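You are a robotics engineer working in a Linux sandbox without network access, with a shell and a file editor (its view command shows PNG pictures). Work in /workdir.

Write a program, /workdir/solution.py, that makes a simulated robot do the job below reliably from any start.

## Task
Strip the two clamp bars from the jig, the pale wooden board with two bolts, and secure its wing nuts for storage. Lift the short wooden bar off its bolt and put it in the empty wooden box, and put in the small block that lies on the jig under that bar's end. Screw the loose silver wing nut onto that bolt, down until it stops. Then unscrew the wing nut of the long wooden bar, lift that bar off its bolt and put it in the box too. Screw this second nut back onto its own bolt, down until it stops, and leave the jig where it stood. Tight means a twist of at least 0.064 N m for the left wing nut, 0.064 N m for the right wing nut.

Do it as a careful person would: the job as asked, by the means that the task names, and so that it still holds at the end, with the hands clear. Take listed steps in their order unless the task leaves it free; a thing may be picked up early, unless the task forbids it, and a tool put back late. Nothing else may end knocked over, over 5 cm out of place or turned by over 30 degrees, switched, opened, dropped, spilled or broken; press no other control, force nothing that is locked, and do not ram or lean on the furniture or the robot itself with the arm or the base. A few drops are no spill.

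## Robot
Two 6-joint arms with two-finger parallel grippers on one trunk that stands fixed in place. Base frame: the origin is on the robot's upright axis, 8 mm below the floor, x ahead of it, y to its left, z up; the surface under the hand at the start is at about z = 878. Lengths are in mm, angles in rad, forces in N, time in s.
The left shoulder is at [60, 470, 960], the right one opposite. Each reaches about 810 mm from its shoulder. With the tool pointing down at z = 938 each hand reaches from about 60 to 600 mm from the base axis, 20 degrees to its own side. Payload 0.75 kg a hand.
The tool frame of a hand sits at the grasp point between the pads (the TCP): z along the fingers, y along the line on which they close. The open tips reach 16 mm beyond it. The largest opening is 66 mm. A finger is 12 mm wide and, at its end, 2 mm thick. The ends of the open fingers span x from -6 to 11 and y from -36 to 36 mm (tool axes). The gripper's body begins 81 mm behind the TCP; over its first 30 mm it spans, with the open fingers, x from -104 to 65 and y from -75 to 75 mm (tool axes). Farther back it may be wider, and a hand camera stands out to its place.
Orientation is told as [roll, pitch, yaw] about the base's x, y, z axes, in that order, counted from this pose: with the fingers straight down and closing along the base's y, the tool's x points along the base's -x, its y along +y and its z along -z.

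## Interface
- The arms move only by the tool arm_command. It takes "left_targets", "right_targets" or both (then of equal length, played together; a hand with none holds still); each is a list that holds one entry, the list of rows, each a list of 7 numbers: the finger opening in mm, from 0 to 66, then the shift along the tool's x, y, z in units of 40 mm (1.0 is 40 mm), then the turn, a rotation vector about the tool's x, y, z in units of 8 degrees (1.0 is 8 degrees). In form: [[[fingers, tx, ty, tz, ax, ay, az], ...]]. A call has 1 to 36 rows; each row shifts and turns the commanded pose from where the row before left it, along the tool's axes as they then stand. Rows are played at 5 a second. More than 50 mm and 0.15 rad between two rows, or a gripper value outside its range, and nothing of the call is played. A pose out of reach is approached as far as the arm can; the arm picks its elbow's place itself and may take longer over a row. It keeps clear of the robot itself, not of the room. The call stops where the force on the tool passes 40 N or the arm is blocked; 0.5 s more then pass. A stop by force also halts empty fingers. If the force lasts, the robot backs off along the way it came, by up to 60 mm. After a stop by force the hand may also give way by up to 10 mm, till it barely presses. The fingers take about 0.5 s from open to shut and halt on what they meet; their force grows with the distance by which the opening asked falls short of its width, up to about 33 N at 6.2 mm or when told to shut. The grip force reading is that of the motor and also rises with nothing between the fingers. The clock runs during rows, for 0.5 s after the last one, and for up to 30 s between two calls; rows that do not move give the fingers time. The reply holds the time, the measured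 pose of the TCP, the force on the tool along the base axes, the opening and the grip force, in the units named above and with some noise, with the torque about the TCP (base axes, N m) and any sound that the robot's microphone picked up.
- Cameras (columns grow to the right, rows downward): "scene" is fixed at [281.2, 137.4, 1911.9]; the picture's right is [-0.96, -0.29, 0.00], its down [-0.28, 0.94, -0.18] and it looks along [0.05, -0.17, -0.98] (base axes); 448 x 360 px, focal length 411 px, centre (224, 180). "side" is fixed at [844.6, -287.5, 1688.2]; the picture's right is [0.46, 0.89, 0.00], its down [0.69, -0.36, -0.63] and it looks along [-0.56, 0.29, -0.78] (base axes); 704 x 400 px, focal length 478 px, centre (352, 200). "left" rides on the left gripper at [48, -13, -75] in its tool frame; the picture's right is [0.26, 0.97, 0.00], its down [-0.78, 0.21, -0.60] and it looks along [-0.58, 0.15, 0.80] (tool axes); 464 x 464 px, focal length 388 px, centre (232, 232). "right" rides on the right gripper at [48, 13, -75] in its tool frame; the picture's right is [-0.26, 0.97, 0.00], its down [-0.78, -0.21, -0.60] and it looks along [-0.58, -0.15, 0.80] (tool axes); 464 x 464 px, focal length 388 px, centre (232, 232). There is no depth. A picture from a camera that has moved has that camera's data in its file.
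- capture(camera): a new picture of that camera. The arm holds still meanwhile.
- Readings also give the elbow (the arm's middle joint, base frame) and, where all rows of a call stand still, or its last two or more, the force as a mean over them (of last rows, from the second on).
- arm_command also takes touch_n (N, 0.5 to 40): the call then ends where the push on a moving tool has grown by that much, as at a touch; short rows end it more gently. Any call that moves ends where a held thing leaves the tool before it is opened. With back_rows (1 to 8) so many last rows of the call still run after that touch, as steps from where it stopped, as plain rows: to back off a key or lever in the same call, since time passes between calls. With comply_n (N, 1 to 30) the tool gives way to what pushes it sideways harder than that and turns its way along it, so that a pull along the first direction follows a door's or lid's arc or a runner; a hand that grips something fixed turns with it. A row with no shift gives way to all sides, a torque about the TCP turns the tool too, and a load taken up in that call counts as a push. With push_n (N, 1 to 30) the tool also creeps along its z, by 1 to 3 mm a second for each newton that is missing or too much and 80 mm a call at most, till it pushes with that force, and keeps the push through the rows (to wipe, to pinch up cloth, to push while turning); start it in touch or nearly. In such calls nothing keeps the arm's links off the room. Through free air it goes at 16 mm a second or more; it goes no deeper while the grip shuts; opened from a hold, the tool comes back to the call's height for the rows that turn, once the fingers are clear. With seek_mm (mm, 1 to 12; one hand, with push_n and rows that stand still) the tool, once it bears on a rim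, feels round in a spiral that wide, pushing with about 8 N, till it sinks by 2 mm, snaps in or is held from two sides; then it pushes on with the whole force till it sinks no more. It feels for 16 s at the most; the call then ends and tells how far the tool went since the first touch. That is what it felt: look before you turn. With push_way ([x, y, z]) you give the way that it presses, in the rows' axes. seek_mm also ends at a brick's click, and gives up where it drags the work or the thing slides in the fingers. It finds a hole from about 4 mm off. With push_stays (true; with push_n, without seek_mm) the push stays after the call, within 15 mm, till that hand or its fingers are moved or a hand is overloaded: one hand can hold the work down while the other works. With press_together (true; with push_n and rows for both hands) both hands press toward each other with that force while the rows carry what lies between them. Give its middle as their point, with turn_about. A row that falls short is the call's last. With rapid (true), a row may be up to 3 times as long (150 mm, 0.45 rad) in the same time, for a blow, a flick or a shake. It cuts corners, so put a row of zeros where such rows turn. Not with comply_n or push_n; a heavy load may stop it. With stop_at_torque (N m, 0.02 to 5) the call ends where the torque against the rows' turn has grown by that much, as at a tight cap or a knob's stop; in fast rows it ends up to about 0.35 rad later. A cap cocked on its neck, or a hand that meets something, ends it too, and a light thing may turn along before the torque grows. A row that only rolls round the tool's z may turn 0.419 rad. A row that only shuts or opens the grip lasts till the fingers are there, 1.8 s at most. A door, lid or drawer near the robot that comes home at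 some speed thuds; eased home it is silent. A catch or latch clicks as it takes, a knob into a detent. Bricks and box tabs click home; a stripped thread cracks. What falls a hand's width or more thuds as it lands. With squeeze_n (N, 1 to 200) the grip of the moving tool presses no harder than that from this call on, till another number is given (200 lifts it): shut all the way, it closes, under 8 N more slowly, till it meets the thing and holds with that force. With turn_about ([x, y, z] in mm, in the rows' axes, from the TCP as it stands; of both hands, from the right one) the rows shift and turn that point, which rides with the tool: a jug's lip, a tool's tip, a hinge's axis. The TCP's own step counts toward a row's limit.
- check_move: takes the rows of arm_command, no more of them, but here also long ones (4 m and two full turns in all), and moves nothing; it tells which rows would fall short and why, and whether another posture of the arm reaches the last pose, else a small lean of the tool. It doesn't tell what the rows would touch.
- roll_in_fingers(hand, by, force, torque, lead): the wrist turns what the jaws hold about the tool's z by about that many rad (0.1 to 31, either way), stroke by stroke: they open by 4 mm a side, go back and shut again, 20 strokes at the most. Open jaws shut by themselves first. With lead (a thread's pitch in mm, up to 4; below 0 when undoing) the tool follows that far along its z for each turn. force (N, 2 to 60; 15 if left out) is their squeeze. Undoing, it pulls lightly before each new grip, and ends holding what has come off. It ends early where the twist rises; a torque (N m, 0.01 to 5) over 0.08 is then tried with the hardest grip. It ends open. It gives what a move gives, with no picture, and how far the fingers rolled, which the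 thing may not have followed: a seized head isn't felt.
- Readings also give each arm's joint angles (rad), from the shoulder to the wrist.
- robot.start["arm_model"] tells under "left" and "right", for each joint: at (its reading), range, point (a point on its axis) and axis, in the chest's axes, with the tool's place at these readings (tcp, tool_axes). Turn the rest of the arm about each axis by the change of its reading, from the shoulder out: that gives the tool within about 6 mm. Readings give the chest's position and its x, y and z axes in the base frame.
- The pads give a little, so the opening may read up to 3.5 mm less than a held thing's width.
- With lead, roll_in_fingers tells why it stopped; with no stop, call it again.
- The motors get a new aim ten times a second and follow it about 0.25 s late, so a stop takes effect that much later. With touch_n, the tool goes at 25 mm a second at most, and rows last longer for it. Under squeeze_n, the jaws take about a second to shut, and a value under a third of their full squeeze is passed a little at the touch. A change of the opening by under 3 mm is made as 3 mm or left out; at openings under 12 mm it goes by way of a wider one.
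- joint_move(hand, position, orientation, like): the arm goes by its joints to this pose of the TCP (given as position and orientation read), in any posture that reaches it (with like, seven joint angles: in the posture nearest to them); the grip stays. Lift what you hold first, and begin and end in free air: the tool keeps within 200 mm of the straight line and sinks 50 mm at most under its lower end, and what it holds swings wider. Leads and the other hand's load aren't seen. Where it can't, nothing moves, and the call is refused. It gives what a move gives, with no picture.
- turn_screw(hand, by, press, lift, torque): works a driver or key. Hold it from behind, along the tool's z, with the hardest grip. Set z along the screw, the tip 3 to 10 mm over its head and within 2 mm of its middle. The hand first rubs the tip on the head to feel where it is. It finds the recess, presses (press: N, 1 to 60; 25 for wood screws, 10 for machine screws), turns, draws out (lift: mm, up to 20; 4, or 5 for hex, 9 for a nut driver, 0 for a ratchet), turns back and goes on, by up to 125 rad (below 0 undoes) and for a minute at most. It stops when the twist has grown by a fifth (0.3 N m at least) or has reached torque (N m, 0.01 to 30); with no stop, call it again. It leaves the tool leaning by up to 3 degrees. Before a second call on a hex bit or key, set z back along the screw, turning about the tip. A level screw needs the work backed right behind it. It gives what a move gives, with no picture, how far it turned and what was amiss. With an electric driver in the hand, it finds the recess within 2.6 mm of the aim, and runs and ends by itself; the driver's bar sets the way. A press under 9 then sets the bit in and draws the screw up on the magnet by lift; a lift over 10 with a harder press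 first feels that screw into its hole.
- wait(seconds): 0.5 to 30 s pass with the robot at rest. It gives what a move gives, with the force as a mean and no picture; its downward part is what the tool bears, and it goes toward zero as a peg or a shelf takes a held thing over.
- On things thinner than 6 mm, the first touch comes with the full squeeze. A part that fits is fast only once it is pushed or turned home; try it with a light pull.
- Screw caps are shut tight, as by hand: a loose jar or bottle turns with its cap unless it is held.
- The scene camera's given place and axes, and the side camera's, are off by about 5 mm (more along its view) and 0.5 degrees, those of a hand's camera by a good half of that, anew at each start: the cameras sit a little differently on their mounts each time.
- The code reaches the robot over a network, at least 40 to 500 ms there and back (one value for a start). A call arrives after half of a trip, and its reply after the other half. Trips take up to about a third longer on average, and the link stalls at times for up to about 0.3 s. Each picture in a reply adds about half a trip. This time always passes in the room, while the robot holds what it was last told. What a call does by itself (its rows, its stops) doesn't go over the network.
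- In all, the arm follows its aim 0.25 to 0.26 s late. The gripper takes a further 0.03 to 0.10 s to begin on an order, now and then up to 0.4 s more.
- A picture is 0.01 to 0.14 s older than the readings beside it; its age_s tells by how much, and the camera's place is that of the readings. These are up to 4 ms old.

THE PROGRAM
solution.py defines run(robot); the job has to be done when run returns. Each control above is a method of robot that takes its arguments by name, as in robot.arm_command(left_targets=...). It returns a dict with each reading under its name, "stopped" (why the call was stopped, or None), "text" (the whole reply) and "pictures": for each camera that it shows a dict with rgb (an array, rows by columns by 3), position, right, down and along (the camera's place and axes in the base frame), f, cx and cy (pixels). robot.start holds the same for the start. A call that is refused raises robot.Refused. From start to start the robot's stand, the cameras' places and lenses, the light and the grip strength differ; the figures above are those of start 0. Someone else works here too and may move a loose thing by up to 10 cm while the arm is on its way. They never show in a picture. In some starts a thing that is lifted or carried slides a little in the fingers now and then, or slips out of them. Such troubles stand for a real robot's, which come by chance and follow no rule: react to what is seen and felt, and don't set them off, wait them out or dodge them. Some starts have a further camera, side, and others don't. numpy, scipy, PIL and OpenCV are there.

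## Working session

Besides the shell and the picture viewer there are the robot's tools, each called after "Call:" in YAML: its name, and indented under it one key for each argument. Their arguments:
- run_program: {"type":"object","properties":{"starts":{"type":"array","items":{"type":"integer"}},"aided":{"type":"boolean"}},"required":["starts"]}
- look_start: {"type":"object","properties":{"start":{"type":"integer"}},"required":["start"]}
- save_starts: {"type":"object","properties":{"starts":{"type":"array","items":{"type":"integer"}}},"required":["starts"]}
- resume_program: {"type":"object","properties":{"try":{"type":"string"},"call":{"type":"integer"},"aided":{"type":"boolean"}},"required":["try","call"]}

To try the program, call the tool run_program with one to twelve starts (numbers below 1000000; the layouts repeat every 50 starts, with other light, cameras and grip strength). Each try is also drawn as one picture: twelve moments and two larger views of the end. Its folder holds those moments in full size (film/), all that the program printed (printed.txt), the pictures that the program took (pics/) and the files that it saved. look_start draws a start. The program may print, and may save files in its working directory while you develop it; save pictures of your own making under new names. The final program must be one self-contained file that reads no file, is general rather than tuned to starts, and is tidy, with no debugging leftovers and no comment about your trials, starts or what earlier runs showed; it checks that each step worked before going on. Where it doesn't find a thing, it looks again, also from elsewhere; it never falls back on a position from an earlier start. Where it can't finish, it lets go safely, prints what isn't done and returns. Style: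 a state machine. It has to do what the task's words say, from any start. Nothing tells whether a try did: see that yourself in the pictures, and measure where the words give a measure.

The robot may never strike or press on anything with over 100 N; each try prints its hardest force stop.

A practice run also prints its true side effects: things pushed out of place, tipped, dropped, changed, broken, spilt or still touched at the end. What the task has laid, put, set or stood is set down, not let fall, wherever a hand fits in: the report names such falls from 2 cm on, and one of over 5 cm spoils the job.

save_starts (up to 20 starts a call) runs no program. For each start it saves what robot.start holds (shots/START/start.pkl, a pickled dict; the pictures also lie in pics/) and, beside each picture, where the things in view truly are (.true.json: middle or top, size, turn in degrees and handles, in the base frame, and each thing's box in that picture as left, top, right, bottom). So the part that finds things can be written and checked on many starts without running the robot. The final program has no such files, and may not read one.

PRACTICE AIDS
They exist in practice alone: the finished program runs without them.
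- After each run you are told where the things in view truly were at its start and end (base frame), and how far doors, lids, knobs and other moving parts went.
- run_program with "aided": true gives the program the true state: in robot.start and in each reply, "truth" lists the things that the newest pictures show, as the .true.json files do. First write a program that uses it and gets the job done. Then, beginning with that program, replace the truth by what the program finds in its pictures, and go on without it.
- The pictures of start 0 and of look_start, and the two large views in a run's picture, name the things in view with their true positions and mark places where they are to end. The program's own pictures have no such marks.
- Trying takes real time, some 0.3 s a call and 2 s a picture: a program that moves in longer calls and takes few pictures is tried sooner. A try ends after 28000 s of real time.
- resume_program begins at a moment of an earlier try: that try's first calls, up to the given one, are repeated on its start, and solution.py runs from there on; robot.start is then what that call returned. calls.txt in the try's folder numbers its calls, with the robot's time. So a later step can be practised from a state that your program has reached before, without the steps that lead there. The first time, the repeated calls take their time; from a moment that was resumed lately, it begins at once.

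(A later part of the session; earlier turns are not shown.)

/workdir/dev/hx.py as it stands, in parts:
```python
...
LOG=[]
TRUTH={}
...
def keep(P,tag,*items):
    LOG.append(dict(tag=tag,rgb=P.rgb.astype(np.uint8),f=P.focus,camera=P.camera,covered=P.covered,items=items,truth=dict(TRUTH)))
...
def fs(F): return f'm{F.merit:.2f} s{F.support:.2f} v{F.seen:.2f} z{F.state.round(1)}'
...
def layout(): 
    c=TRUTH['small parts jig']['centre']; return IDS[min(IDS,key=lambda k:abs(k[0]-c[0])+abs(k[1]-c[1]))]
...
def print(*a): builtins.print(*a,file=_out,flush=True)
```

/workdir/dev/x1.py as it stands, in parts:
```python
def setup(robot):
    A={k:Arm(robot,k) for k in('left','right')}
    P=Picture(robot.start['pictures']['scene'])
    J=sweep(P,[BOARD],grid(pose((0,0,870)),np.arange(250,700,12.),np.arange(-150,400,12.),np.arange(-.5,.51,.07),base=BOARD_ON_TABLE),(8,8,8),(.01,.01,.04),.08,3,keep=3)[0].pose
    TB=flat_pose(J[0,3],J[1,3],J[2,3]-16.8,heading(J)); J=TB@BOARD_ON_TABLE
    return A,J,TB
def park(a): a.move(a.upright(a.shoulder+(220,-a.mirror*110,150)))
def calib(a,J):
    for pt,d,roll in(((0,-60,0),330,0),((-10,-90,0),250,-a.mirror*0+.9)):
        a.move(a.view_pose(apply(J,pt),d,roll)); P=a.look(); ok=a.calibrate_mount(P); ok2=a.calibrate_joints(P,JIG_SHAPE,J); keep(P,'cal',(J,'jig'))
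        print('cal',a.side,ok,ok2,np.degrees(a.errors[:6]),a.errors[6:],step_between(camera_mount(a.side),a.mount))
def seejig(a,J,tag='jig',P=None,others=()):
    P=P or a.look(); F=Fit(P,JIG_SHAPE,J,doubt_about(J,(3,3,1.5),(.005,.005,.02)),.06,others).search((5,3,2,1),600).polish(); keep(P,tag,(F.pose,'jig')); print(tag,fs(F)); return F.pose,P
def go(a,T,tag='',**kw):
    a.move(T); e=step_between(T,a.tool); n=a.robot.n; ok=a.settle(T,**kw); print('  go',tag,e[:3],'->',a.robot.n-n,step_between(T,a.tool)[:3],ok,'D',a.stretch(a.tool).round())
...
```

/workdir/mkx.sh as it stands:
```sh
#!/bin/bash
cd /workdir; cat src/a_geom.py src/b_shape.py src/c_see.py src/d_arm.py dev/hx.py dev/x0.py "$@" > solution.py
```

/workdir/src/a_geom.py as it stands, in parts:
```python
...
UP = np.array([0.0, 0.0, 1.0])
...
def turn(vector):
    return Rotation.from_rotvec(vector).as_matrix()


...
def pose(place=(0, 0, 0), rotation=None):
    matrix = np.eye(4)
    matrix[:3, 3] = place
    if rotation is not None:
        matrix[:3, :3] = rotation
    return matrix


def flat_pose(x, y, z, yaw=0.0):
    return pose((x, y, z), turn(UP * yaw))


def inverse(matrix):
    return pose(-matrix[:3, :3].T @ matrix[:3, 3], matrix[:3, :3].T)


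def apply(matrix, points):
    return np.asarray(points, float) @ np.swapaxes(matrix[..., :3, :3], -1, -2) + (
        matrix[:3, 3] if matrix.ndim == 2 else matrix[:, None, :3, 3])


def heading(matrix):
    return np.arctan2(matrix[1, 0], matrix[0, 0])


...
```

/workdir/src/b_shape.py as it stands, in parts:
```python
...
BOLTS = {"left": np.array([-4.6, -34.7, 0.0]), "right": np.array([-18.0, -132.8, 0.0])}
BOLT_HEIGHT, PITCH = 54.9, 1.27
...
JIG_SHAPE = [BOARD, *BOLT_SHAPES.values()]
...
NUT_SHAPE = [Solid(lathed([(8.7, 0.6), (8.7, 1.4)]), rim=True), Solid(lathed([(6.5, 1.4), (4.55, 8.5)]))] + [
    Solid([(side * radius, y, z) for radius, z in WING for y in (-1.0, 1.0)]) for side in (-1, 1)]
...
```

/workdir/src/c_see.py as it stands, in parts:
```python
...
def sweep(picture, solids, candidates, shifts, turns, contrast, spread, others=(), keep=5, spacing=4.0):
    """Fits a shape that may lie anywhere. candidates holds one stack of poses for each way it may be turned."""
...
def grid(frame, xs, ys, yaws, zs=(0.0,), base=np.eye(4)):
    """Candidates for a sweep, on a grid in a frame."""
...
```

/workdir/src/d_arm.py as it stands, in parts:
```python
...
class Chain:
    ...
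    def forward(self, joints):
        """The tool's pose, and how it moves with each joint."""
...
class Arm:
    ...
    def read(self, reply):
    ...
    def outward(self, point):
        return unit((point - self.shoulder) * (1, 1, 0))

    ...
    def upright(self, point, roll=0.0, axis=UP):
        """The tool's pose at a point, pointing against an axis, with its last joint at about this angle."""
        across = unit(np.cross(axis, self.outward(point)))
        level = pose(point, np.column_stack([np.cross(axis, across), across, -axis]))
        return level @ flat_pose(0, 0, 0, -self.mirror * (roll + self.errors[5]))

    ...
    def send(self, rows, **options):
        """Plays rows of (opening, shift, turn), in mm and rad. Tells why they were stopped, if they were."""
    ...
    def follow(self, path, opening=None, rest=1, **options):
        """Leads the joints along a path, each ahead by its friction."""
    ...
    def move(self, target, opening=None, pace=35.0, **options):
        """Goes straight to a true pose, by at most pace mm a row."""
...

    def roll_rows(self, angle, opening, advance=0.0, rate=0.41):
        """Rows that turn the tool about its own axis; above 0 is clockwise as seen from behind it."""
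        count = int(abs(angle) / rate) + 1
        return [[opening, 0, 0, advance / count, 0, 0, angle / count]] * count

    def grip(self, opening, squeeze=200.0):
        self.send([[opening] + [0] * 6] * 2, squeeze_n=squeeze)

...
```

```bash
cd /workdir; for s in 3 27; do echo "== $s"; grep -v '^cal' runs/013_start$s/out.txt | sed 's/\.0,/,/g; s/\.0\]/]/g' | cut -c1-170; done
```

```text
== 3
  go above [ 0.71 -0.32  2.58] -> 0 [ 0.71 -0.32  2.58] True D 466.0
jig m0.13 s0.77 v0.23 z[ 0.1 -0.4  0.1 -0.2  0.1  0.1]
nut m0.43 s0.70 v1.00 z[ 0.2 -0.2  0.5 -0.  -0.   0.2] [ 0.12 -0.03 26.45] 35
  ! 11 28.2 ['stopped in row 4 (left hand): the held thing left the tool; the commanded pose is now the measured one']
stroke 5 21.8 13.4 -0.04 12 29.9 tips [ 1.  -0.2 13.7] h 27.5 q6 -2.63 tw -0.04 op 46.4 [333, 140, 913] -90.0 [339, 174, 897] -90.0 5
  ! 14 34.4 ['stopped in row 4 (left hand): the held thing left the tool; the commanded pose is now the measured one']
stroke 3 21.8 13.4 -0.01 15 36.0 tips [ 1.  -0.1 13.7] h 28.6 q6 -2.63 tw 0.02 op 45.4 [333, 140, 913] -90.0 [339, 174, 897] -90.0 5
  ! 17 40.0 ['stopped in row 4 (left hand): the held thing left the tool; the commanded pose is now the measured one']
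stroke 3 21.8 13.4 0.17 18 41.8 tips [ 0.9  0.2 13.4] h 29.7 q6 -2.64 tw -0.03 op 46.4 [333, 140, 913] -88.0 [339, 174, 897] -90.0 5
  ! 20 46.0 ['stopped in row 4 (left hand): the held thing left the tool; the commanded pose is now the measured one']
stroke 3 22.1 13.4 0.17 21 47.7 tips [ 1.3  0.1 13.4] h 30.8 q6 -2.63 tw -0.03 op 46.4 [333, 140, 913] -87.0 [339, 174, 897] -90.0 5
  ! 23 51.9 ['stopped in row 4 (left hand): the held thing left the tool; the commanded pose is now the measured one']
stroke 3 22.1 13.4 0.10 24 53.5 tips [ 0.9 -0.4 13.6] h 31.9 q6 -2.63 tw -0.05 op 46.1 [333, 139, 913] -87.0 [339, 174, 897] -90.0 5
  ! 27 59.1 ['stopped in row 4 (left hand): the held thing left the tool; the commanded pose is now the measured one']
stroke 4 23.4 15.4 -0.08 28 60.8 tips [-0.8 -0.8 19. ] h 33.0 q6 -2.65 tw 0.03 op 45.4 [333, 140, 914] -84.0 [339, 174, 897] -90.0 5
  ! 30 65.0 ['stopped in row 4 (left hand): the held thing left the tool; the commanded pose is now the measured one']
stroke 3 24.0 15.7 -0.07 31 66.7 tips [-0.1 -1.3 19. ] h 34.1 q6 -2.64 tw -0.04 op 45.8 [332, 139, 914] -84.0 [338, 174, 897] -90.0 5
  ! 33 71.1 ['stopped in row 4 (left hand): the held thing left the tool; the commanded pose is now the measured one']
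stroke 3 24.0 15.7 -0.03 34 73.0 tips [-0.  -0.6 19.1] h 35.2 q6 -2.63 tw 0.01 op 45.4 [332, 139, 914] -84.0 [338, 174, 897] -90.0 5
  ! 36 77.0 ['stopped in row 4 (left hand): the held thing left the tool; the commanded pose is now the measured one']
stroke 3 24.0 17.0 -0.09 37 78.7 tips [-0.8 -0.9 18.8] h 36.3 q6 -2.65 tw -0.04 op 46.1 [332, 139, 913] -89.0 [337, 174, 897] -90.0 5
  ! 39 82.5 ['stopped in row 4 (left hand): the held thing left the tool; the commanded pose is now the measured one']
stroke 3 23.0 15.7 0.15 40 84.2 tips [-0.6 -1.  18.9] h 37.4 q6 -2.63 tw -0.06 op 45.4 [331, 139, 913] -89.0 [337, 173, 897] -90.0 5
jig m0.05 s0.56 v0.14 z[-0.5 -0.5  0.   0.3 -0.   0.4]
nut m0.41 s0.52 v1.00 z[ 1.9 -2.  -3.3 -0.  -0.2 -2.6] [ 1.37 -0.03 30.06] 37
pred 37.367573719404945 seen 30.064638615809713 jig moved [-1.61 -1.54 -0.09  0.   -0.    0.01]
  ! 45 100.8 ['stopped in row 4 (left hand): the held thing left the tool; the commanded pose is now the measured one']
stroke 5 22.7 13.8 -0.01 46 102.7 tips [-0.6  1.4 16.5] h 29.0 q6 2.75 tw -0.04 op 45.8 [328, 141, 913] -90.0 [334, 176, 897] -90.0 5
  ! 48 106.7 ['stopped in row 4 (left hand): the held thing left the tool; the commanded pose is now the measured one']
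stroke 3 22.7 15.0 -0.06 49 108.5 tips [-1.   1.2 16.4] h 27.9 q6 2.75 tw 0.04 op 45.8 [332, 140, 913] -90.0 [338, 175, 897] -90.0 5
  ! 52 113.6 ['stopped in row 4 (left hand): the held thing left the tool; the commanded pose is now the measured one']
stroke 4 22.7 13.8 -0.16 53 115.5 tips [-0.6  0.6 14.1] h 26.8 q6 2.74 tw 0.05 op 45.8 [332, 141, 913] -91.0 [338, 175, 897] -90.0 5
  ! 55 119.6 ['stopped in row 4 (left hand): the held thing left the tool; the commanded pose is now the measured one']
stroke 3 22.4 13.4 -0.10 56 121.2 tips [-0.3  0.4 14.3] h 25.7 q6 2.75 tw -0.04 op 46.4 [332, 141, 913] -91.0 [338, 175, 897] -90.0 5
  ! 58 125.3 ['stopped in row 4 (left hand): the held thing left the tool; the commanded pose is now the measured one']
stroke 3 22.4 13.4 -0.05 59 127.0 tips [-0.3  0.3 14.3] h 24.6 q6 2.75 tw -0.02 op 46.4 [332, 141, 913] -90.0 [338, 175, 897] -90.0 5
  ! 61 130.9 ['stopped in row 4 (left hand): the held thing left the tool; the commanded pose is now the measured one']
stroke 3 22.4 14.1 -0.14 62 132.6 tips [-0.4 -0.4 14.2] h 23.5 q6 2.74 tw 0.01 op 45.8 [333, 140, 913] -92.0 [340, 175, 897] -92.0 5
  ! 64 136.7 ['stopped in row 4 (left hand): the held thing left the tool; the commanded pose is now the measured one']
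stroke 3 22.7 13.4 -0.09 65 138.6 tips [-0.6 -0.4 14.2] h 22.4 q6 2.74 tw 0.07 op 46.4 [332, 140, 913] -94.0 [339, 175, 897] -92.0 5
  ! 67 143.1 ['stopped in row 4 (left hand): the held thing left the tool; the commanded pose is now the measured one']
stroke 3 23.0 13.4 0.01 68 144.8 tips [-0.3 -0.9 14.2] h 21.3 q6 2.74 tw 0.07 op 45.4 [336, 143, 913] -93.0 [343, 177, 897] -91.0 5
  ! 70 150.0 ['stopped in row 4 (left hand): the held thing left the tool; the commanded pose is now the measured one']
stroke 3 21.8 0.0 0.02 71 151.9 tips [-1.4 -0.8 13.8] h 20.2 q6 2.75 tw 0.05 op 46.4 [343, 149, 913] -91.0 [349, 183, 897] -90.0 5
  ! 75 158.8 ['stopped in row 3 (left hand): the held thing left the tool; the commanded pose is now the measured one']
stroke 5 22.1 11.2 0.03 76 160.5 tips [ 1.2  1.1 14.4] h 19.1 q6 2.75 tw 0.05 op 46.4 [340, 149, 913] -91.0 [346, 184, 897] -90.0 5
  ! 79 166.6 ['stopped in row 4 (left hand): the held thing left the tool; the commanded pose is now the measured one']
stroke 4 17.6 0.0 -0.12 80 168.7 tips [-1.3 -0.9 14.6] h 18.1 q6 2.74 tw 0.09 op 46.1 [343, 148, 913] -92.0 [348, 183, 897] -90.0 5
  ! 84 176.2 ['stopped in row 4 (left hand): the held thing left the tool; the commanded pose is now the measured one']
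stroke 5 17.6 0.0 -0.12 85 178.1 tips [ 0.5  1.  14.2] h 17.0 q6 2.74 tw 0.08 op 45.4 [344, 149, 913] -90.0 [350, 184, 897] -89.0 5
jig m0.03 s0.37 v0.16 z[-0.5  0.4  1.4  1.3 -0.8 -0.1]
nut m0.11 s0.26 v1.00 z[-0.2 -1.8  0.7 -0.1  0.2 -0.8] [ 0.38  0.82 18.7 ] 158
pred 16.966823419119095 seen 18.704993136387884 jig moved [-3.42 -0.26  1.91  0.01 -0.    0.01]
  ! 89 185.6 ['stopped in row 4 (left hand): the held thing left the tool; the commanded pose is now the measured one']
stroke 4 17.6 0.0 -0.03 90 187.6 tips [-1.5 -0.6 13.9] h 17.6 q6 2.74 tw 0.06 op 46.4 [342, 152, 913] -107.0 [347, 187, 897] -89.0 5
  ! 94 194.7 ['stopped in row 3 (left hand): the held thing left the tool; the commanded pose is now the measured one']
stroke 5 17.0 0.0 0.01 95 196.6 tips [ 1.3  0.8 15.1] h 16.5 q6 2.75 tw 0.04 op 45.8 [352, 159, 913] -106.0 [356, 194, 897] -87.0 5
stroke 4 0.0 0.0 -0.03 99 208.7 tips [-1.5  0.7 13.5] h 15.4 q6 2.74 tw 0.01 op 46.1 [365, 178, 913] -106.0 [368, 213, 897] -84.0 5
stroke 4 0.0 0.0 0.05 103 221.1 tips [ 2.8 -0.6 16.1] h 14.3 q6 2.73 tw -0.05 op 45.8 [365, 179, 913] -106.0 [367, 214, 897] -84.0 5
jig m-0.01 s0.08 v0.14 z[0.  0.1 0.  0.  0.  0.1]
nut m-0.03 s0.08 v1.00 z[ 0.3 -0.1  0.5 -0.  -0.  -0.3] [ 0.01  0.16 14.81] 108
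pred 14.339054737491011 seen 14.81448445104536 jig moved [-3.4   0.07  1.93  0.01 -0.    0.01]
tight 106 230.2 tips [ 3.1 -0.3 16. ] h 14.8 q6 1.85 tw -0.13 op 0.0 [365, 179, 913] -106.0 [367, 214, 897] -84.0 5
tight 107 234.1 tips [ 2.9 -0.1 16. ] h 14.8 q6 0.95 tw -0.02 op 0.0 [365, 179, 913] -106.0 [367, 214, 897] -84.0 5
tight 108 238.0 tips [ 2.2  0.4 16.4] h 14.8 q6 0.04 tw -0.08 op 0.0 [365, 179, 913] -106.0 [367, 214, 897] -84.0 5
tight 109 241.9 tips [ 2.8 -0.1 16.4] h 14.8 q6 -0.85 tw 0.01 op 0.0 [365, 179, 913] -106.0 [367, 214, 897] -84.0 5
tight 110 247.1 tips [ 2.5  0.2 16.5] h 14.8 q6 -1.74 tw -0.05 op 0.0 [365, 179, 913] -106.0 [367, 214, 897] -84.0 5
tight 111 253.0 tips [ 2.5 -0.9 16.6] h 14.8 q6 -2.65 tw 0.03 op 0.0 [365, 179, 913] -106.0 [367, 214, 897] -84.0 5
tight 114 264.1 tips [ 3.4 -1.  16.6] h 14.8 q6 1.86 tw -0.05 op 0.0 [365, 179, 913] -106.0 [367, 214, 897] -84.0 5
tight 115 268.0 tips [ 3.3 -1.  16.6] h 14.8 q6 0.97 tw -0.02 op 0.0 [365, 179, 913] -106.0 [367, 214, 897] -84.0 5
tight 116 273.5 tips [ 3.2 -0.4 16.6] h 14.8 q6 0.06 tw -0.09 op 0.0 [365, 179, 913] -106.0 [367, 214, 897] -84.0 5
tight 117 277.4 tips [ 2.2  0.1 16.3] h 14.8 q6 -0.84 tw 0.01 op 0.0 [365, 179, 913] -106.0 [367, 214, 897] -84.0 5
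tight 118 282.9 tips [ 3.   0.  16.4] h 14.8 q6 -1.74 tw -0.01 op 0.0 [365, 179, 913] -106.0 [367, 214, 897] -84.0 5
tight 119 288.4 tips [ 2.7 -0.2 16.5] h 14.8 q6 -2.64 tw 0.0 op 0.0 [365, 179, 913] -106.0 [367, 214, 897] -84.0 5
tight 122 299.3 tips [ 2.9 -0.1 16.5] h 14.8 q6 1.86 tw -0.04 op 0.0 [365, 179, 913] -106.0 [367, 214, 897] -84.0 5
tight 123 305.2 tips [ 3.   0.4 16.5] h 14.8 q6 0.96 tw -0.01 op 0.0 [365, 179, 913] -106.0 [367, 214, 897] -84.0 5
tight 124 310.3 tips [ 2.8  0.4 16.5] h 14.8 q6 0.06 tw -0.11 op 0.0 [365, 179, 913] -106.0 [367, 214, 897] -84.0 5
tight 125 314.2 tips [ 3.5 -0.  16.7] h 14.8 q6 -0.83 tw -0.11 op 0.0 [365, 179, 913] -106.0 [367, 214, 897] -84.0 5
tight 126 318.1 tips [ 2.9 -0.3 16.6] h 14.8 q6 -1.74 tw 0.0 op 0.0 [365, 179, 913] -106.0 [367, 214, 897] -84.0 5
tight 127 323.2 tips [ 2.2 -0.6 16.7] h 14.8 q6 -2.64 tw 0.01 op 0.0 [365, 179, 913] -106.0 [367, 214, 897] -84.0 5
tight 130 334.1 tips [ 3.7 -1.1 16.8] h 14.8 q6 1.86 tw -0.07 op 0.0 [365, 179, 913] -106.0 [367, 214, 897] -84.0 5
tight 131 337.9 tips [ 3.6 -0.8 16.8] h 14.8 q6 0.96 tw -0.03 op 0.0 [365, 179, 913] -106.0 [367, 214, 897] -84.0 5
tight 132 343.4 tips [ 2.5 -0.3 17. ] h 14.8 q6 0.06 tw -0.08 op 0.0 [365, 179, 913] -106.0 [367, 214, 897] -84.0 5
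tight 133 347.3 tips [ 2.7 -0.2 16.9] h 14.8 q6 -0.84 tw -0.04 op 0.0 [365, 179, 913] -106.0 [367, 214, 897] -84.0 5
tight 134 352.8 tips [ 3.4 -0.5 16.8] h 14.8 q6 -1.74 tw -0.08 op 0.0 [365, 179, 913] -106.0 [367, 214, 897] -84.0 5
tight 135 356.7 tips [ 3.4 -0.5 16.8] h 14.8 q6 -2.63 tw -0.06 op 0.0 [365, 179, 913] -106.0 [367, 214, 897] -84.0 5
more 137 362.4 tips [ 3.5 -0.9 16.8] h 14.8 q6 2.71 tw -0.05 op 22.7 [365, 179, 913] -106.0 [367, 214, 897] -84.0 5
more 138 363.9 tips [ 3.5 -0.9 16.8] h 14.8 q6 2.67 tw -0.03 op 0.0 [365, 179, 913] -106.0 [367, 214, 897] -84.0 5
more 139 365.4 tips [ 3.5 -0.9 16.8] h 14.8 q6 2.63 tw -0.03 op 0.0 [365, 179, 913] -106.0 [367, 214, 897] -84.0 5
more 140 366.9 tips [ 3.5 -0.9 16.8] h 14.8 q6 2.59 tw -0.0 op 0.0 [365, 179, 913] -106.0 [367, 214, 897] -84.0 5
more 141 368.4 tips [ 3.5 -0.9 16.9] h 14.8 q6 2.55 tw -0.03 op 0.0 [365, 179, 913] -106.0 [367, 214, 897] -84.0 5
open 142 369.7 tips [ 3.5 -0.9 16.9] h 14.8 q6 2.55 tw 0.0 op 46.4 [365, 179, 913] -106.0 [367, 214, 897] -84.0 5
jig m-0.00 s0.11 v0.10 z[ 0.5  0.7  0.1 -0.2 -0.  -0.3]
nut m-0.06 s0.06 v1.00 z[-0.2 -0.3 -0.2 -0.   0.   0.2] [ 0.2  -0.01 14.79] 121
== 27
  go above [0.17 0.46 2.61] -> 0 [0.17 0.46 2.61] True D 503.0
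jig m0.15 s0.81 v0.23 z[ 0.1 -0.  -0.2 -0.4  0.3  0. ]
nut m0.44 s0.69 v1.00 z[-0.  -0.2  0.4  0.1 -0.   0.4] [ 0.04 -0.08 26.39] 36
  ! 10 28.9 ['stopped in row 3 (left hand): the held thing left the tool; the commanded pose is now the measured one']
stroke 4 21.8 15.4 0.06 11 30.8 tips [-0.2 -0.6 19.1] h 27.5 q6 -2.62 tw 0.03 op 46.4 [356, 101, 915] -90.0 [363, 136, 899] -92.0 5
  ! 14 37.0 ['stopped in row 3 (left hand): the held thing left the tool; the commanded pose is now the measured one']
stroke 4 22.0 13.9 -0.21 15 38.8 tips [ 2.4 -1.5 19. ] h 28.6 q6 -2.64 tw -0.02 op 46.0 [352, 95, 915] -90.0 [359, 130, 899] -92.0 5
  ! 17 43.7 ['stopped in row 3 (left hand): the held thing left the tool; the commanded pose is now the measured one']
stroke 3 22.0 13.9 0.04 18 45.6 tips [ 3.5 -1.3 19. ] h 29.7 q6 -2.63 tw -0.05 op 46.0 [352, 95, 915] -90.0 [359, 130, 899] -92.0 5
  ! 21 51.1 ['stopped in row 4 (left hand): the held thing left the tool; the commanded pose is now the measured one']
stroke 4 21.8 14.1 0.03 22 53.0 tips [ 1.4 -1.8 18.8] h 30.8 q6 -2.62 tw 0.05 op 46.4 [351, 94, 915] -89.0 [358, 128, 899] -92.0 5
  ! 24 58.3 ['stopped in row 3 (left hand): the held thing left the tool; the commanded pose is now the measured one']
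stroke 3 21.8 0.2 0.04 25 60.4 tips [ 2.8 -1.  18.7] h 31.8 q6 -2.62 tw -0.03 op 46.2 [343, 92, 915] -93.0 [351, 126, 899] -93.0 5
  ! 28 66.9 ['stopped in row 4 (left hand): the held thing left the tool; the commanded pose is now the measured one']
stroke 4 16.5 1.1 0.01 29 69.5 tips [ 0.7 -1.9 19.2] h 32.9 q6 -2.63 tw 0.01 op 46.0 [344, 91, 915] -91.0 [352, 125, 899] -93.0 5
  ! 32 76.2 ['stopped in row 3 (left hand): the held thing left the tool; the commanded pose is now the measured one']
stroke 4 16.1 1.8 -0.02 33 78.1 tips [ 3.6 -1.5 21.1] h 34.0 q6 -2.62 tw 0.01 op 45.5 [346, 94, 915] -102.0 [354, 128, 899] -93.0 5
  ! 36 84.2 ['stopped in row 3 (left hand): the held thing left the tool; the commanded pose is now the measured one']
stroke 4 13.0 1.8 0.04 37 86.1 tips [ 2.2 -4.3 22.8] h 35.1 q6 -2.63 tw 0.01 op 46.2 [346, 92, 915] -101.0 [354, 126, 899] -94.0 5
  ! 40 92.8 ['stopped in row 5 (left hand): the held thing left the tool; the commanded pose is now the measured one']
stroke 4 15.6 0.0 -0.02 41 94.9 tips [ 3.3  0.4 20.3] h 36.2 q6 -2.62 tw 0.05 op 45.8 [344, 92, 915] -96.0 [352, 126, 899] -94.0 5
stroke 5 12.1 0.0 0.07 46 111.3 tips [ 1.6 -5.2 26.8] h 37.3 q6 -2.62 tw -0.03 op 46.2 [351, 144, 915] -95.0 [359, 179, 899] -93.0 5
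jig m0.04 s0.56 v0.12 z[-1.9 -0.1  0.9 -0.3  0.2 -1. ]
nut m-0.03 s0.08 v1.00 z[-0.3 -0.3 -0.3  0.  -0.   0.4] [-0.02 -0.2  37.97] 47
pred 37.30448987227088 seen 37.96685876994081 jig moved [-5.74 -0.25  0.87  0.    0.   -0.02]
stroke 5 0.0 0.0 -0.02 52 135.6 tips [ 3.4 -1.3 26.3] h 36.9 q6 2.75 tw 0.06 op 45.8 [336, 147, 915] -97.0 [345, 181, 899] -95.0 5
stroke 4 0.0 0.0 -0.07 56 148.9 tips [ 0.8 -2.8 23.8] h 35.8 q6 2.75 tw 0.0 op 46.2 [336, 147, 915] -97.0 [345, 181, 899] -95.0 5
stroke 3 0.0 0.0 0.00 59 160.7 tips [ 1.8 -3.5 23.9] h 34.7 q6 2.74 tw -0.02 op 45.8 [336, 147, 915] -97.0 [345, 181, 899] -95.0 5
stroke 3 0.0 0.0 0.04 62 172.5 tips [ 1.2 -2.8 23.2] h 33.6 q6 2.74 tw -0.01 op 45.8 [336, 147, 915] -97.0 [344, 181, 899] -95.0 5
stroke 3 0.0 0.0 0.08 65 184.1 tips [ 1.1 -2.4 23.2] h 32.5 q6 2.74 tw 0.02 op 46.0 [335, 147, 915] -97.0 [344, 181, 899] -95.0 5
stroke 3 0.0 0.0 -0.05 68 195.6 tips [ 1.6 -3.5 23.9] h 31.4 q6 2.74 tw -0.05 op 45.8 [335, 147, 915] -97.0 [344, 181, 899] -95.0 5
stroke 4 0.0 0.0 -0.04 72 208.8 tips [ 3.   0.1 13.6] h 30.3 q6 2.74 tw 0.02 op 46.0 [323, 150, 915] -96.0 [331, 185, 899] -93.0 5
stroke 4 0.0 0.0 0.01 76 222.1 tips [ 0.9 -4.  22.7] h 29.2 q6 2.74 tw 0.04 op 46.2 [323, 150, 915] -96.0 [331, 185, 899] -93.0 5
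stroke 4 0.0 0.0 -0.05 80 235.6 tips [ 3.6 -1.6 17.4] h 28.1 q6 2.74 tw 0.0 op 46.2 [323, 150, 915] -96.0 [331, 185, 899] -93.0 5
stroke 4 0.0 0.0 -0.05 84 248.8 tips [-0.   0.2 19.4] h 27.1 q6 2.74 tw -0.03 op 46.2 [323, 150, 915] -96.0 [331, 185, 899] -93.0 5
stroke 4 0.0 0.0 -0.07 88 262.2 tips [ 2.1 -3.4 17.8] h 26.0 q6 2.74 tw -0.02 op 46.2 [323, 150, 915] -96.0 [331, 185, 899] -93.0 5
stroke 6 0.0 0.0 -0.02 94 278.1 tips [ 1.8 -1.4 18.6] h 24.9 q6 2.74 tw 0.06 op 46.2 [323, 150, 915] -96.0 [331, 185, 899] -93.0 5
jig m-0.01 s0.04 v0.06 z[ 0.2 -0.1 -0.   0.   0.   0.1]
nut m-0.05 s0.06 v0.92 z[ 0.2  0.1  0.3 -0.   0.   0.1] [ 0.01  0.13 29.19] 63
pred 24.869043573250195 seen 29.186498945872017 jig moved [-5.21 -0.5   0.87  0.    0.   -0.02]
stroke 4 0.0 0.0 0.00 99 292.5 tips [ 1.6 -1.8 17.4] h 28.1 q6 2.74 tw 0.05 op 46.0 [323, 150, 915] -96.0 [331, 185, 899] -93.0 5
stroke 3 0.0 0.0 0.01 102 304.4 tips [ 1.9 -1.4 17.4] h 27.0 q6 2.75 tw -0.05 op 46.2 [323, 150, 915] -96.0 [331, 185, 899] -93.0 5
stroke 3 0.0 0.0 -0.05 105 316.1 tips [ 2.4 -2.  17.6] h 25.9 q6 2.74 tw -0.03 op 46.0 [323, 150, 915] -96.0 [331, 185, 899] -93.0 5
stroke 3 0.0 0.0 -0.05 108 327.9 tips [ 1.1 -2.1 17.6] h 24.8 q6 2.74 tw 0.05 op 45.8 [323, 150, 915] -96.0 [331, 185, 899] -93.0 5
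stroke 3 0.0 0.0 -0.03 111 339.7 tips [ 1.5 -2.  17.6] h 23.7 q6 2.73 tw 0.07 op 45.8 [323, 150, 915] -96.0 [331, 185, 899] -93.0 5
stroke 6 0.0 0.0 0.01 117 355.3 tips [ 0.8 -2.2 17.8] h 22.6 q6 2.75 tw 0.08 op 46.0 [323, 150, 915] -96.0 [331, 185, 899] -93.0 5
stroke 5 0.0 0.0 -0.02 122 369.6 tips [ 1.4  1.4 15.1] h 21.5 q6 2.74 tw -0.07 op 46.2 [323, 150, 915] -96.0 [331, 185, 899] -93.0 5
stroke 6 0.0 0.0 0.05 128 385.1 tips [ 0.9  1.6 16.1] h 20.5 q6 2.74 tw -0.05 op 46.2 [323, 150, 915] -96.0 [331, 185, 899] -93.0 5
stroke 4 0.0 0.0 0.01 132 398.3 tips [ 1.  -4.3 19.5] h 19.4 q6 2.74 tw 0.02 op 46.2 [323, 150, 915] -96.0 [331, 185, 899] -93.0 5
stroke 6 0.0 0.0 0.04 138 414.4 tips [-0.8  0.  16.6] h 18.3 q6 2.74 tw -0.03 op 46.2 [319, 150, 915] -96.0 [327, 185, 899] -93.0 5
stroke 6 0.0 0.0 0.05 144 430.3 tips [-0.7  0.8 14.3] h 17.2 q6 2.74 tw 0.05 op 46.2 [319, 151, 915] -96.0 [327, 185, 899] -93.0 5
stroke 6 0.0 0.0 -0.07 150 446.1 tips [ 0.   0.2 17.6] h 16.1 q6 2.74 tw 0.05 op 46.2 [319, 151, 915] -96.0 [327, 185, 899] -93.0 5
stroke 4 0.0 0.0 -0.06 154 459.3 tips [ 2.5 -0.7 17.4] h 15.0 q6 2.74 tw 0.04 op 46.0 [319, 151, 915] -96.0 [327, 185, 899] -93.0 5
stroke 6 0.0 0.0 -0.05 160 474.8 tips [ 0.5  0.4 17.1] h 13.9 q6 2.74 tw 0.02 op 45.8 [319, 151, 915] -96.0 [327, 185, 899] -93.0 5
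jig m-0.00 s0.04 v0.06 z[ 0.1 -0.4 -0.1  0.1 -0.   0. ]
nut m-0.07 s0.05 v1.00 z[-0.  -0.6 -0.2  0.  -0.   0.1] [0.31 0.   9.68] 92
pred 13.905714549732963 seen 9.67656158602881 jig moved [-5.01 -1.64  0.69  0.    0.   -0.02]
tight 163 484.9 tips [-0.1  0.8 16.8] h 9.7 q6 1.86 tw -0.04 op 0.0 [319, 151, 915] -96.0 [327, 185, 899] -93.0 5
tight 164 491.1 tips [-0.5  1.2 16.6] h 9.7 q6 0.95 tw -0.01 op 0.0 [319, 151, 915] -96.0 [327, 185, 899] -93.0 5
tight 165 497.1 tips [ 0.3  0.5 16.7] h 9.7 q6 0.06 tw 0.01 op 0.0 [319, 151, 915] -96.0 [327, 185, 899] -93.0 5
tight 166 502.4 tips [-0.   1.  16.6] h 9.7 q6 -0.84 tw -0.04 op 0.0 [319, 151, 915] -96.0 [327, 185, 899] -93.0 5
tight 167 506.4 tips [ 0.3  0.8 16.7] h 9.7 q6 -1.74 tw 0.01 op 0.0 [319, 151, 915] -96.0 [327, 185, 899] -93.0 5
tight 168 512.1 tips [-0.2  0.7 16.9] h 9.7 q6 -2.64 tw -0.08 op 0.0 [319, 151, 915] -96.0 [327, 185, 899] -93.0 5
tight 171 525.5 tips [-0.1  0.4 17.1] h 9.7 q6 1.87 tw -0.06 op 0.0 [319, 151, 915] -96.0 [327, 185, 899] -93.0 5
tight 172 530.7 tips [-0.3 -0.1 17.1] h 9.7 q6 0.97 tw -0.07 op 0.0 [319, 151, 915] -96.0 [327, 185, 899] -93.0 5
tight 173 534.8 tips [ 0.2  0.7 16.9] h 9.7 q6 0.07 tw -0.11 op 0.0 [319, 151, 915] -96.0 [327, 185, 899] -93.0 5
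tight 174 538.8 tips [-0.7  1.4 16.9] h 9.7 q6 -0.82 tw -0.11 op 0.0 [319, 151, 915] -96.0 [327, 185, 899] -93.0 5
tight 175 542.9 tips [ 0.2  1.3 17.1] h 9.7 q6 -1.72 tw -0.08 op 0.0 [319, 151, 915] -96.0 [327, 185, 899] -93.0 5
tight 176 546.9 tips [ 0.2  0.2 17. ] h 9.7 q6 -2.63 tw -0.01 op 0.0 [319, 151, 915] -96.0 [327, 185, 899] -93.0 5
tight 179 560.4 tips [-0.1  0.8 17.1] h 9.7 q6 1.87 tw 0.01 op 0.0 [319, 151, 915] -96.0 [327, 185, 899] -93.0 5
tight 180 565.6 tips [-0.4  0.8 17. ] h 9.7 q6 0.97 tw 0.01 op 0.0 [319, 151, 915] -96.0 [327, 185, 899] -93.0 5
tight 181 572.1 tips [-0.6  0.8 17. ] h 9.7 q6 0.07 tw -0.03 op 0.0 [319, 151, 915] -96.0 [327, 185, 899] -93.0 5
tight 182 577.9 tips [ 0.3  1.3 17.1] h 9.7 q6 -0.83 tw -0.09 op 0.0 [319, 151, 915] -96.0 [327, 185, 899] -93.0 5
tight 183 583.1 tips [ 0.5  0.8 17.2] h 9.7 q6 -1.73 tw 0.01 op 0.0 [319, 151, 915] -96.0 [327, 185, 899] -93.0 5
tight 184 588.4 tips [ 0.3  0.8 17.2] h 9.7 q6 -2.62 tw -0.01 op 0.0 [319, 151, 915] -96.0 [327, 185, 899] -93.0 5
tight 187 601.9 tips [-0.5  0.9 17.2] h 9.7 q6 1.87 tw -0.04 op 0.0 [319, 151, 915] -96.0 [327, 185, 899] -93.0 5
tight 188 607.6 tips [-0.4  0.4 17.2] h 9.7 q6 0.97 tw -0.09 op 0.0 [319, 151, 915] -96.0 [327, 185, 899] -93.0 5
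tight 189 611.6 tips [-0.5  1.1 17. ] h 9.7 q6 0.06 tw -0.06 op 0.0 [319, 151, 915] -96.0 [327, 185, 899] -93.0 5
tight 190 615.7 tips [ 0.3  0.6 17.3] h 9.7 q6 -0.84 tw 0.01 op 0.0 [319, 151, 915] -96.0 [327, 185, 899] -93.0 5
tight 191 621.4 tips [ 0.2  0.9 17.2] h 9.7 q6 -1.73 tw -0.1 op 0.0 [319, 151, 915] -96.0 [327, 185, 899] -93.0 5
tight 192 625.4 tips [ 0.   0.6 16.9] h 9.7 q6 -2.63 tw 0.03 op 0.0 [319, 151, 915] -96.0 [327, 185, 899] -93.0 5
more 194 631.5 tips [ 0.5  1.2 17. ] h 9.7 q6 2.72 tw -0.02 op 18.3 [319, 151, 915] -96.0 [327, 185, 899] -93.0 5
more 195 633.2 tips [ 0.4  1.1 17. ] h 9.7 q6 2.69 tw -0.05 op 0.0 [319, 151, 915] -96.0 [327, 185, 899] -93.0 5
more 196 634.8 tips [ 0.5  1.4 16.9] h 9.7 q6 2.65 tw -0.09 op 0.0 [319, 151, 915] -96.0 [327, 185, 899] -93.0 5
more 197 636.5 tips [ 0.2  1.2 16.9] h 9.7 q6 2.61 tw -0.12 op 0.0 [319, 151, 915] -96.0 [327, 185, 899] -93.0 5
more 198 638.1 tips [-0.1  1.2 16.9] h 9.7 q6 2.56 tw -0.05 op 0.0 [319, 151, 915] -96.0 [327, 185, 899] -93.0 5
open 199 639.8 tips [-0.1  1.  17. ] h 9.7 q6 2.57 tw 0.03 op 46.0 [319, 151, 915] -96.0 [327, 185, 899] -93.0 5
jig m-0.00 s0.07 v0.05 z[-0.1  0.3  0.1 -0.  -0.  -0. ]
nut m-0.07 s0.05 v1.00 z[-0.1  0.3 -0.1  0.   0.  -0.3] [-0.14 -0.03  8.94] 85
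```

```bash
cd /workdir; cat > o.sh <<'EOF'
#!/bin/bash
# o.sh run start from to
grep -v '^cal' /workdir/runs/$1_start$2/out.txt | sed "s/\.0,/,/g; s/\.0\]/]/g; s/; the commanded pose is now the measured one//; s/ (left hand)//; s/ (right hand)//; s/the held thing left the tool/LEFT/; s/  */ /g" | sed -n "${3:-1},${4:-40}p" | cut -c1-${5:-170}
EOF
chmod +x o.sh; ./o.sh 013 17 4 26; echo; ./o.sh 013 30 4 12; echo; ./o.sh 013 30 70 100 | grep 'tight\|more'
```

```text
stroke 7 15.6 15.6 -0.01 14 32.6 tips [-0.6 -1. 16.4] h 27.6 q6 -2.63 tw 0.02 op 45.6 [385, 195, 927] -152.0 [386, 230, 910] -82.0 5
stroke 4 14.4 14.4 0.00 18 42.4 tips [ 1.4 1.8 14.4] h 28.6 q6 -2.62 tw -0.06 op 46.4 [386, 196, 928] 158.0 [388, 231, 910] -82.0 5
stroke 4 16.0 15.6 0.07 22 52.3 tips [-0.1 -2.3 19.7] h 29.7 q6 -2.61 tw 0.02 op 45.6 [386, 195, 929] 128.0 [387, 230, 910] -82.0 5
stroke 6 23.6 23.6 0.05 28 64.9 tips [ 1.9 0.4 17.2] h 30.8 q6 -2.61 tw -0.04 op 46.4 [387, 196, 930] 77.0 [388, 231, 910] -82.0 5
stroke 4 15.2 15.2 0.05 32 75.0 tips [-1.7 1.9 19.1] h 31.9 q6 -2.63 tw -0.05 op 46.0 [385, 196, 931] 26.0 [386, 232, 910] -82.0 5
stroke 4 14.4 14.4 0.00 36 84.7 tips [-0.2 -0.2 19.6] h 33.0 q6 -2.62 tw -0.04 op 46.4 [386, 196, 932] -23.0 [388, 231, 910] -82.0 5
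stroke 3 15.2 14.8 -0.04 39 93.3 tips [ 0.3 -0.3 20.2] h 34.1 q6 -2.62 tw -0.04 op 46.0 [386, 196, 933] -49.0 [388, 231, 910] -81.0 5
stroke 4 18.2 18.2 0.02 43 103.2 tips [ 2.2 -0.1 16.8] h 35.2 q6 -2.62 tw -0.05 op 46.0 [385, 195, 934] -96.0 [387, 230, 910] -82.0 5
stroke 5 14.8 14.8 0.08 48 114.5 tips [-0.1 0.4 22.7] h 36.3 q6 -2.62 tw -0.02 op 46.0 [385, 196, 935] -155.0 [387, 231, 910] -82.0 5
stroke 3 14.4 14.4 0.09 51 123.1 tips [ 0.4 -0.2 23.9] h 37.4 q6 -2.62 tw -0.03 op 45.6 [386, 196, 937] 153.0 [387, 231, 910] -81.0 5
jig m0.06 s0.61 v0.13 z[-0.3 -0.2 0. 0.6 0.1 1. ]
nut m0.45 s0.70 v1.00 z[ 2.2 0.1 -0.4 0.1 0.2 1.2] [ 0.02 1.1 37.96] 90
pred 37.37752113313057 seen 37.960182843173584 jig moved [-0.67 -0.76 -0.04 0. 0. 0.02]
stroke 5 14.4 14.4 -0.02 57 143.2 tips [-0. 0.2 23.9] h 36.9 q6 2.73 tw 0.07 op 46.4 [386, 197, 935] -155.0 [394, 231, 910] -93.0 5
stroke 3 15.2 15.2 -0.06 60 152.1 tips [ 0.3 -0.1 23.9] h 35.8 q6 2.73 tw 0.01 op 46.0 [384, 196, 934] -103.0 [392, 230, 910] -93.0 5
stroke 3 23.9 23.6 -0.08 63 160.7 tips [ 0.3 1. 23.7] h 34.7 q6 2.73 tw 0.01 op 46.4 [379, 199, 933] -51.0 [400, 227, 910] -116.0 5
stroke 3 15.6 14.8 0.02 66 169.3 tips [ 0.3 0. 24.5] h 33.6 q6 2.73 tw 0.0 op 46.0 [377, 200, 932] 1.0 [398, 229, 910] -115.0 5
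stroke 3 13.7 11.0 0.04 69 177.9 tips [ 1.1 -0.5 25.6] h 32.5 q6 2.72 tw 0.04 op 46.0 [377, 199, 931] 73.0 [397, 227, 910] -114.0 5
stroke 6 23.9 23.2 -0.03 75 190.0 tips [-0. -1.6 20.3] h 31.4 q6 2.73 tw -0.01 op 46.4 [372, 197, 930] 139.0 [394, 224, 910] -119.0 5
stroke 5 13.7 9.9 0.01 80 200.9 tips [ 0.1 -3.2 20.6] h 30.3 q6 2.73 tw 0.02 op 46.0 [396, 215, 930] 50.0 [422, 239, 910] -127.0 5
stroke 4 0.0 0.0 -0.03 84 210.9 tips [-1.8 3.8 12.1] h 29.2 q6 2.73 tw 0.02 op 45.6 [406, 242, 930] 58.0 [432, 265, 910] -127.0 5
stroke 4 0.0 0.0 -0.04 88 220.8 tips [ 0.9 -2.3 18.8] h 28.1 q6 2.73 tw -0.03 op 45.6 [406, 242, 930] 58.0 [432, 265, 910] -127.0 5
stroke 4 0.0 0.0 -0.03 92 230.9 tips [-0.3 2.6 12.1] h 27.0 q6 2.73 tw 0.06 op 46.0 [406, 242, 930] 58.0 [432, 265, 910] -127.0 5

 ! 12 28.6 ['stopped in row 3: LEFT']
stroke 6 21.1 13.7 0.00 13 30.2 tips [ 0.4 -0.7 14.6] h 27.5 q6 -2.63 tw -0.02 op 45.6 [386, 199, 921] -84.0 [388, 234, 905] -84.0 5
 ! 15 34.6 ['stopped in row 3: LEFT']
stroke 3 21.1 16.3 0.09 16 36.4 tips [ 0.9 -1.2 14.6] h 28.6 q6 -2.64 tw -0.06 op 46.1 [387, 199, 921] -84.0 [389, 234, 905] -84.0 5
 ! 18 41.0 ['stopped in row 3: LEFT']
stroke 3 21.4 13.7 0.08 19 42.6 tips [ 0.9 -1.2 14.7] h 29.7 q6 -2.63 tw -0.02 op 45.6 [387, 199, 921] -83.0 [389, 234, 905] -84.0 5
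 ! 21 46.6 ['stopped in row 3: LEFT']
stroke 3 21.6 13.9 0.01 22 48.2 tips [ 1.3 -1.6 14.6] h 30.7 q6 -2.64 tw 0.03 op 45.8 [387, 199, 921] -83.0 [389, 234, 905] -84.0 5
 ! 25 53.6 ['stopped in row 3: LEFT']

tight 104 210.7 tips [-0.2 -1.4 14.3] h 17.2 q6 2.3 tw 0.17 op 15.1 [386, 200, 921] -79.0 [385, 235, 905] -78.0 5
more 105 212.1 tips [-0.3 -1.4 14.3] h 17.2 q6 2.28 tw -0.13 op 15.1 [386, 200, 921] -80.0 [385, 235, 905] -78.0 5
more 106 213.6 tips [-0.3 -1.2 14.3] h 17.2 q6 2.24 tw -0.13 op 15.1 [386, 200, 921] -82.0 [385, 235, 905] -79.0 5
more 107 215.1 tips [-0.3 -1.2 14.3] h 17.2 q6 2.2 tw -0.12 op 15.4 [386, 200, 921] -84.0 [385, 235, 905] -79.0 5
more 108 216.5 tips [-0.1 -1.2 14.3] h 17.2 q6 2.16 tw -0.09 op 15.4 [386, 200, 921] -87.0 [387, 235, 905] -81.0 5
more 109 217.9 tips [-0. -1. 14.2] h 17.2 q6 2.12 tw -0.22 op 15.4 [387, 201, 921] -89.0 [387, 236, 905] -81.0 5
```

```bash
cd /workdir; python - <<'EOF'
s=open('src/d_arm.py').read()
s=s.replace('''    def roll_rows(self''','''    def trim(self, point, reach):
        """Brings the tool's axis onto a point that lies this far beyond the TCP, by the joints that do not stick."""
        tool = self.tool
        slopes = self.chain.forward(self.joints + self.errors[:6])[1][:, [0, 3, 4]]
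        shifts = tool[:3, :2].T @ (slopes[:3] + np.cross(slopes[3:].T, tool[:3, 2] * reach).T)
        miss = apply(inverse(tool), point)[:2]
        change = np.zeros(6)
        change[[0, 3, 4]] = np.linalg.lstsq(np.vstack([shifts, 30 * slopes[3:]]), np.r_[miss, 0, 0, 0], rcond=None)[0]
        self.follow([self.joints + change], rest=0)

    def roll_rows(self''')
open('src/d_arm.py','w').write(s)
EOF
cat > dev/x5.py <<'EOF'
def seenut(a,J,side,h,hr,others=()):
    J,P=seejig(a,J,others=[(J@pose(BOLTS[side]+UP*h),NUT_SHAPE[:2])]+list(others)); LOG.pop()
    B=J@pose(BOLTS[side]); F=sweep(P,NUT_SHAPE,grid(B,[0],[0],np.arange(0,np.pi,.1),np.arange(h-hr,h+hr+.1,1.)),(.5,.5,1),(.004,.004,.06),.05,2,[(J,JIG_SHAPE[1:])],keep=2,spacing=3)[0]
    keep(P,'nut',(J,'jig'),(F.pose,'nut')); N=inverse(B)@F.pose; print('nut',fs(F),N[:3,3],round(np.degrees(heading(N))%180)); return J,N[2,3],heading(N)
def main(robot):
    A,J,TB=setup(robot); a=A['left']; park(A['right']); calib(a,J); s=layout(); J0=J
    lean,sq,push={3:(0,3,0),17:(0,200,15),30:(0,8,25),46:(8,4,0),27:(8,200,0),11:(13,4,0)}[s]
    Q0=dict(TRUTH['small parts jig'])
    def at(h,roll,up=0):
        T=a.upright(apply(J0,BOLTS['left']+UP*(h-8+16)),roll,J0[:3,2]); p=apply(J0,BOLTS['left']+UP*(h+7))
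        return pose(p+UP*up,turn(np.cross(a.outward(p),UP)*np.radians(lean)))@pose(-p)@T
    go(a,a.upright(apply(J0,BOLTS['left']+UP*90),0,J0[:3,2]),'above',sideways=2,lengthways=4); J,h,ph=seenut(a,J,'left',27,6); J0=J
    def st(tag):
        p=apply(J0,BOLTS['left']+UP*(h+7)); n=apply(inverse(a.tool),p); N,Q=TRUTH['left wing nut'],TRUTH['small parts jig']; d=np.array(Q['centre'][:2])-Q0['centre'][:2]
        print(tag,int(robot.t),n.round(1),'h',round(h,1),N['centre'][2]-Q['centre'][2]+10.6,'rel',int(N['yaw']-Q['yaw']+180)%360-180,'jig',d,Q['yaw']-Q0['yaw'])
        assert abs(d).max()<14
    def centre():
        p=apply(J0,BOLTS['left']+UP*(h+7)); n=apply(inverse(a.tool),p)
        if np.hypot(*n[:2])>1.2: a.trim(p,n[2])
    def back(sign): a.send([[48]+[0]*6]+a.roll_rows(a.joints[5]-sign*2.7,48),squeeze_n=200)
    def drive(sign,n):
        nonlocal h,J,ph
        for i in range(n):
            centre(); a.grip(0,sq if i or sign>0 else 200); op=a.opening; q=a.joints[5]
            stop=a.send(a.roll_rows(sign*5.4,0,advance=sign*1.09),**({'stop_at_torque':.08} if sign>0 else {})); h-=PITCH*(q-a.joints[5])/2/np.pi; op2=a.opening; tw=a.twist
            back(sign); st(f'{op} {op2} {tw:.2f}')
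    a.move(at(h,0,40)@flat_pose(0,0,0,2.7),48); go(a,at(h,0)@flat_pose(0,0,0,2.7)); drive(-1,9)
    a.move(at(h,0,12)@flat_pose(0,0,0,2.7)); back(1); a.move(at(h,0)@flat_pose(0,0,0,-2.7)); drive(1,8)
    for i in range(3):
        centre(); a.grip(0,200); q=a.joints[5]
        for k in range(6):
            stop=a.send(a.roll_rows(.9,0,rate=.08,advance=.3),stop_at_torque=.08); st(f'tight {a.twist:.2f}')
            if stop: break
        h-=PITCH*(q-a.joints[5])/2/np.pi
        if stop: break
        back(1)
    if a.joints[5]<-1.5: back(1); a.grip(0,200)
    for i in range(16 if push else 6):
        a.send(a.roll_rows(.06,0)+[[0]+[0]*6]*3,**({'push_n':push} if push and i>1 else {})); st(f'more {a.twist:.2f} {a.joints[5]:.2f} {a.opening}')
    a.grip(46); st('open'); a.move(a.tool@pose((0,0,-60)))
EOF
./mkx.sh dev/x5.py
```

```text
(no output)
```

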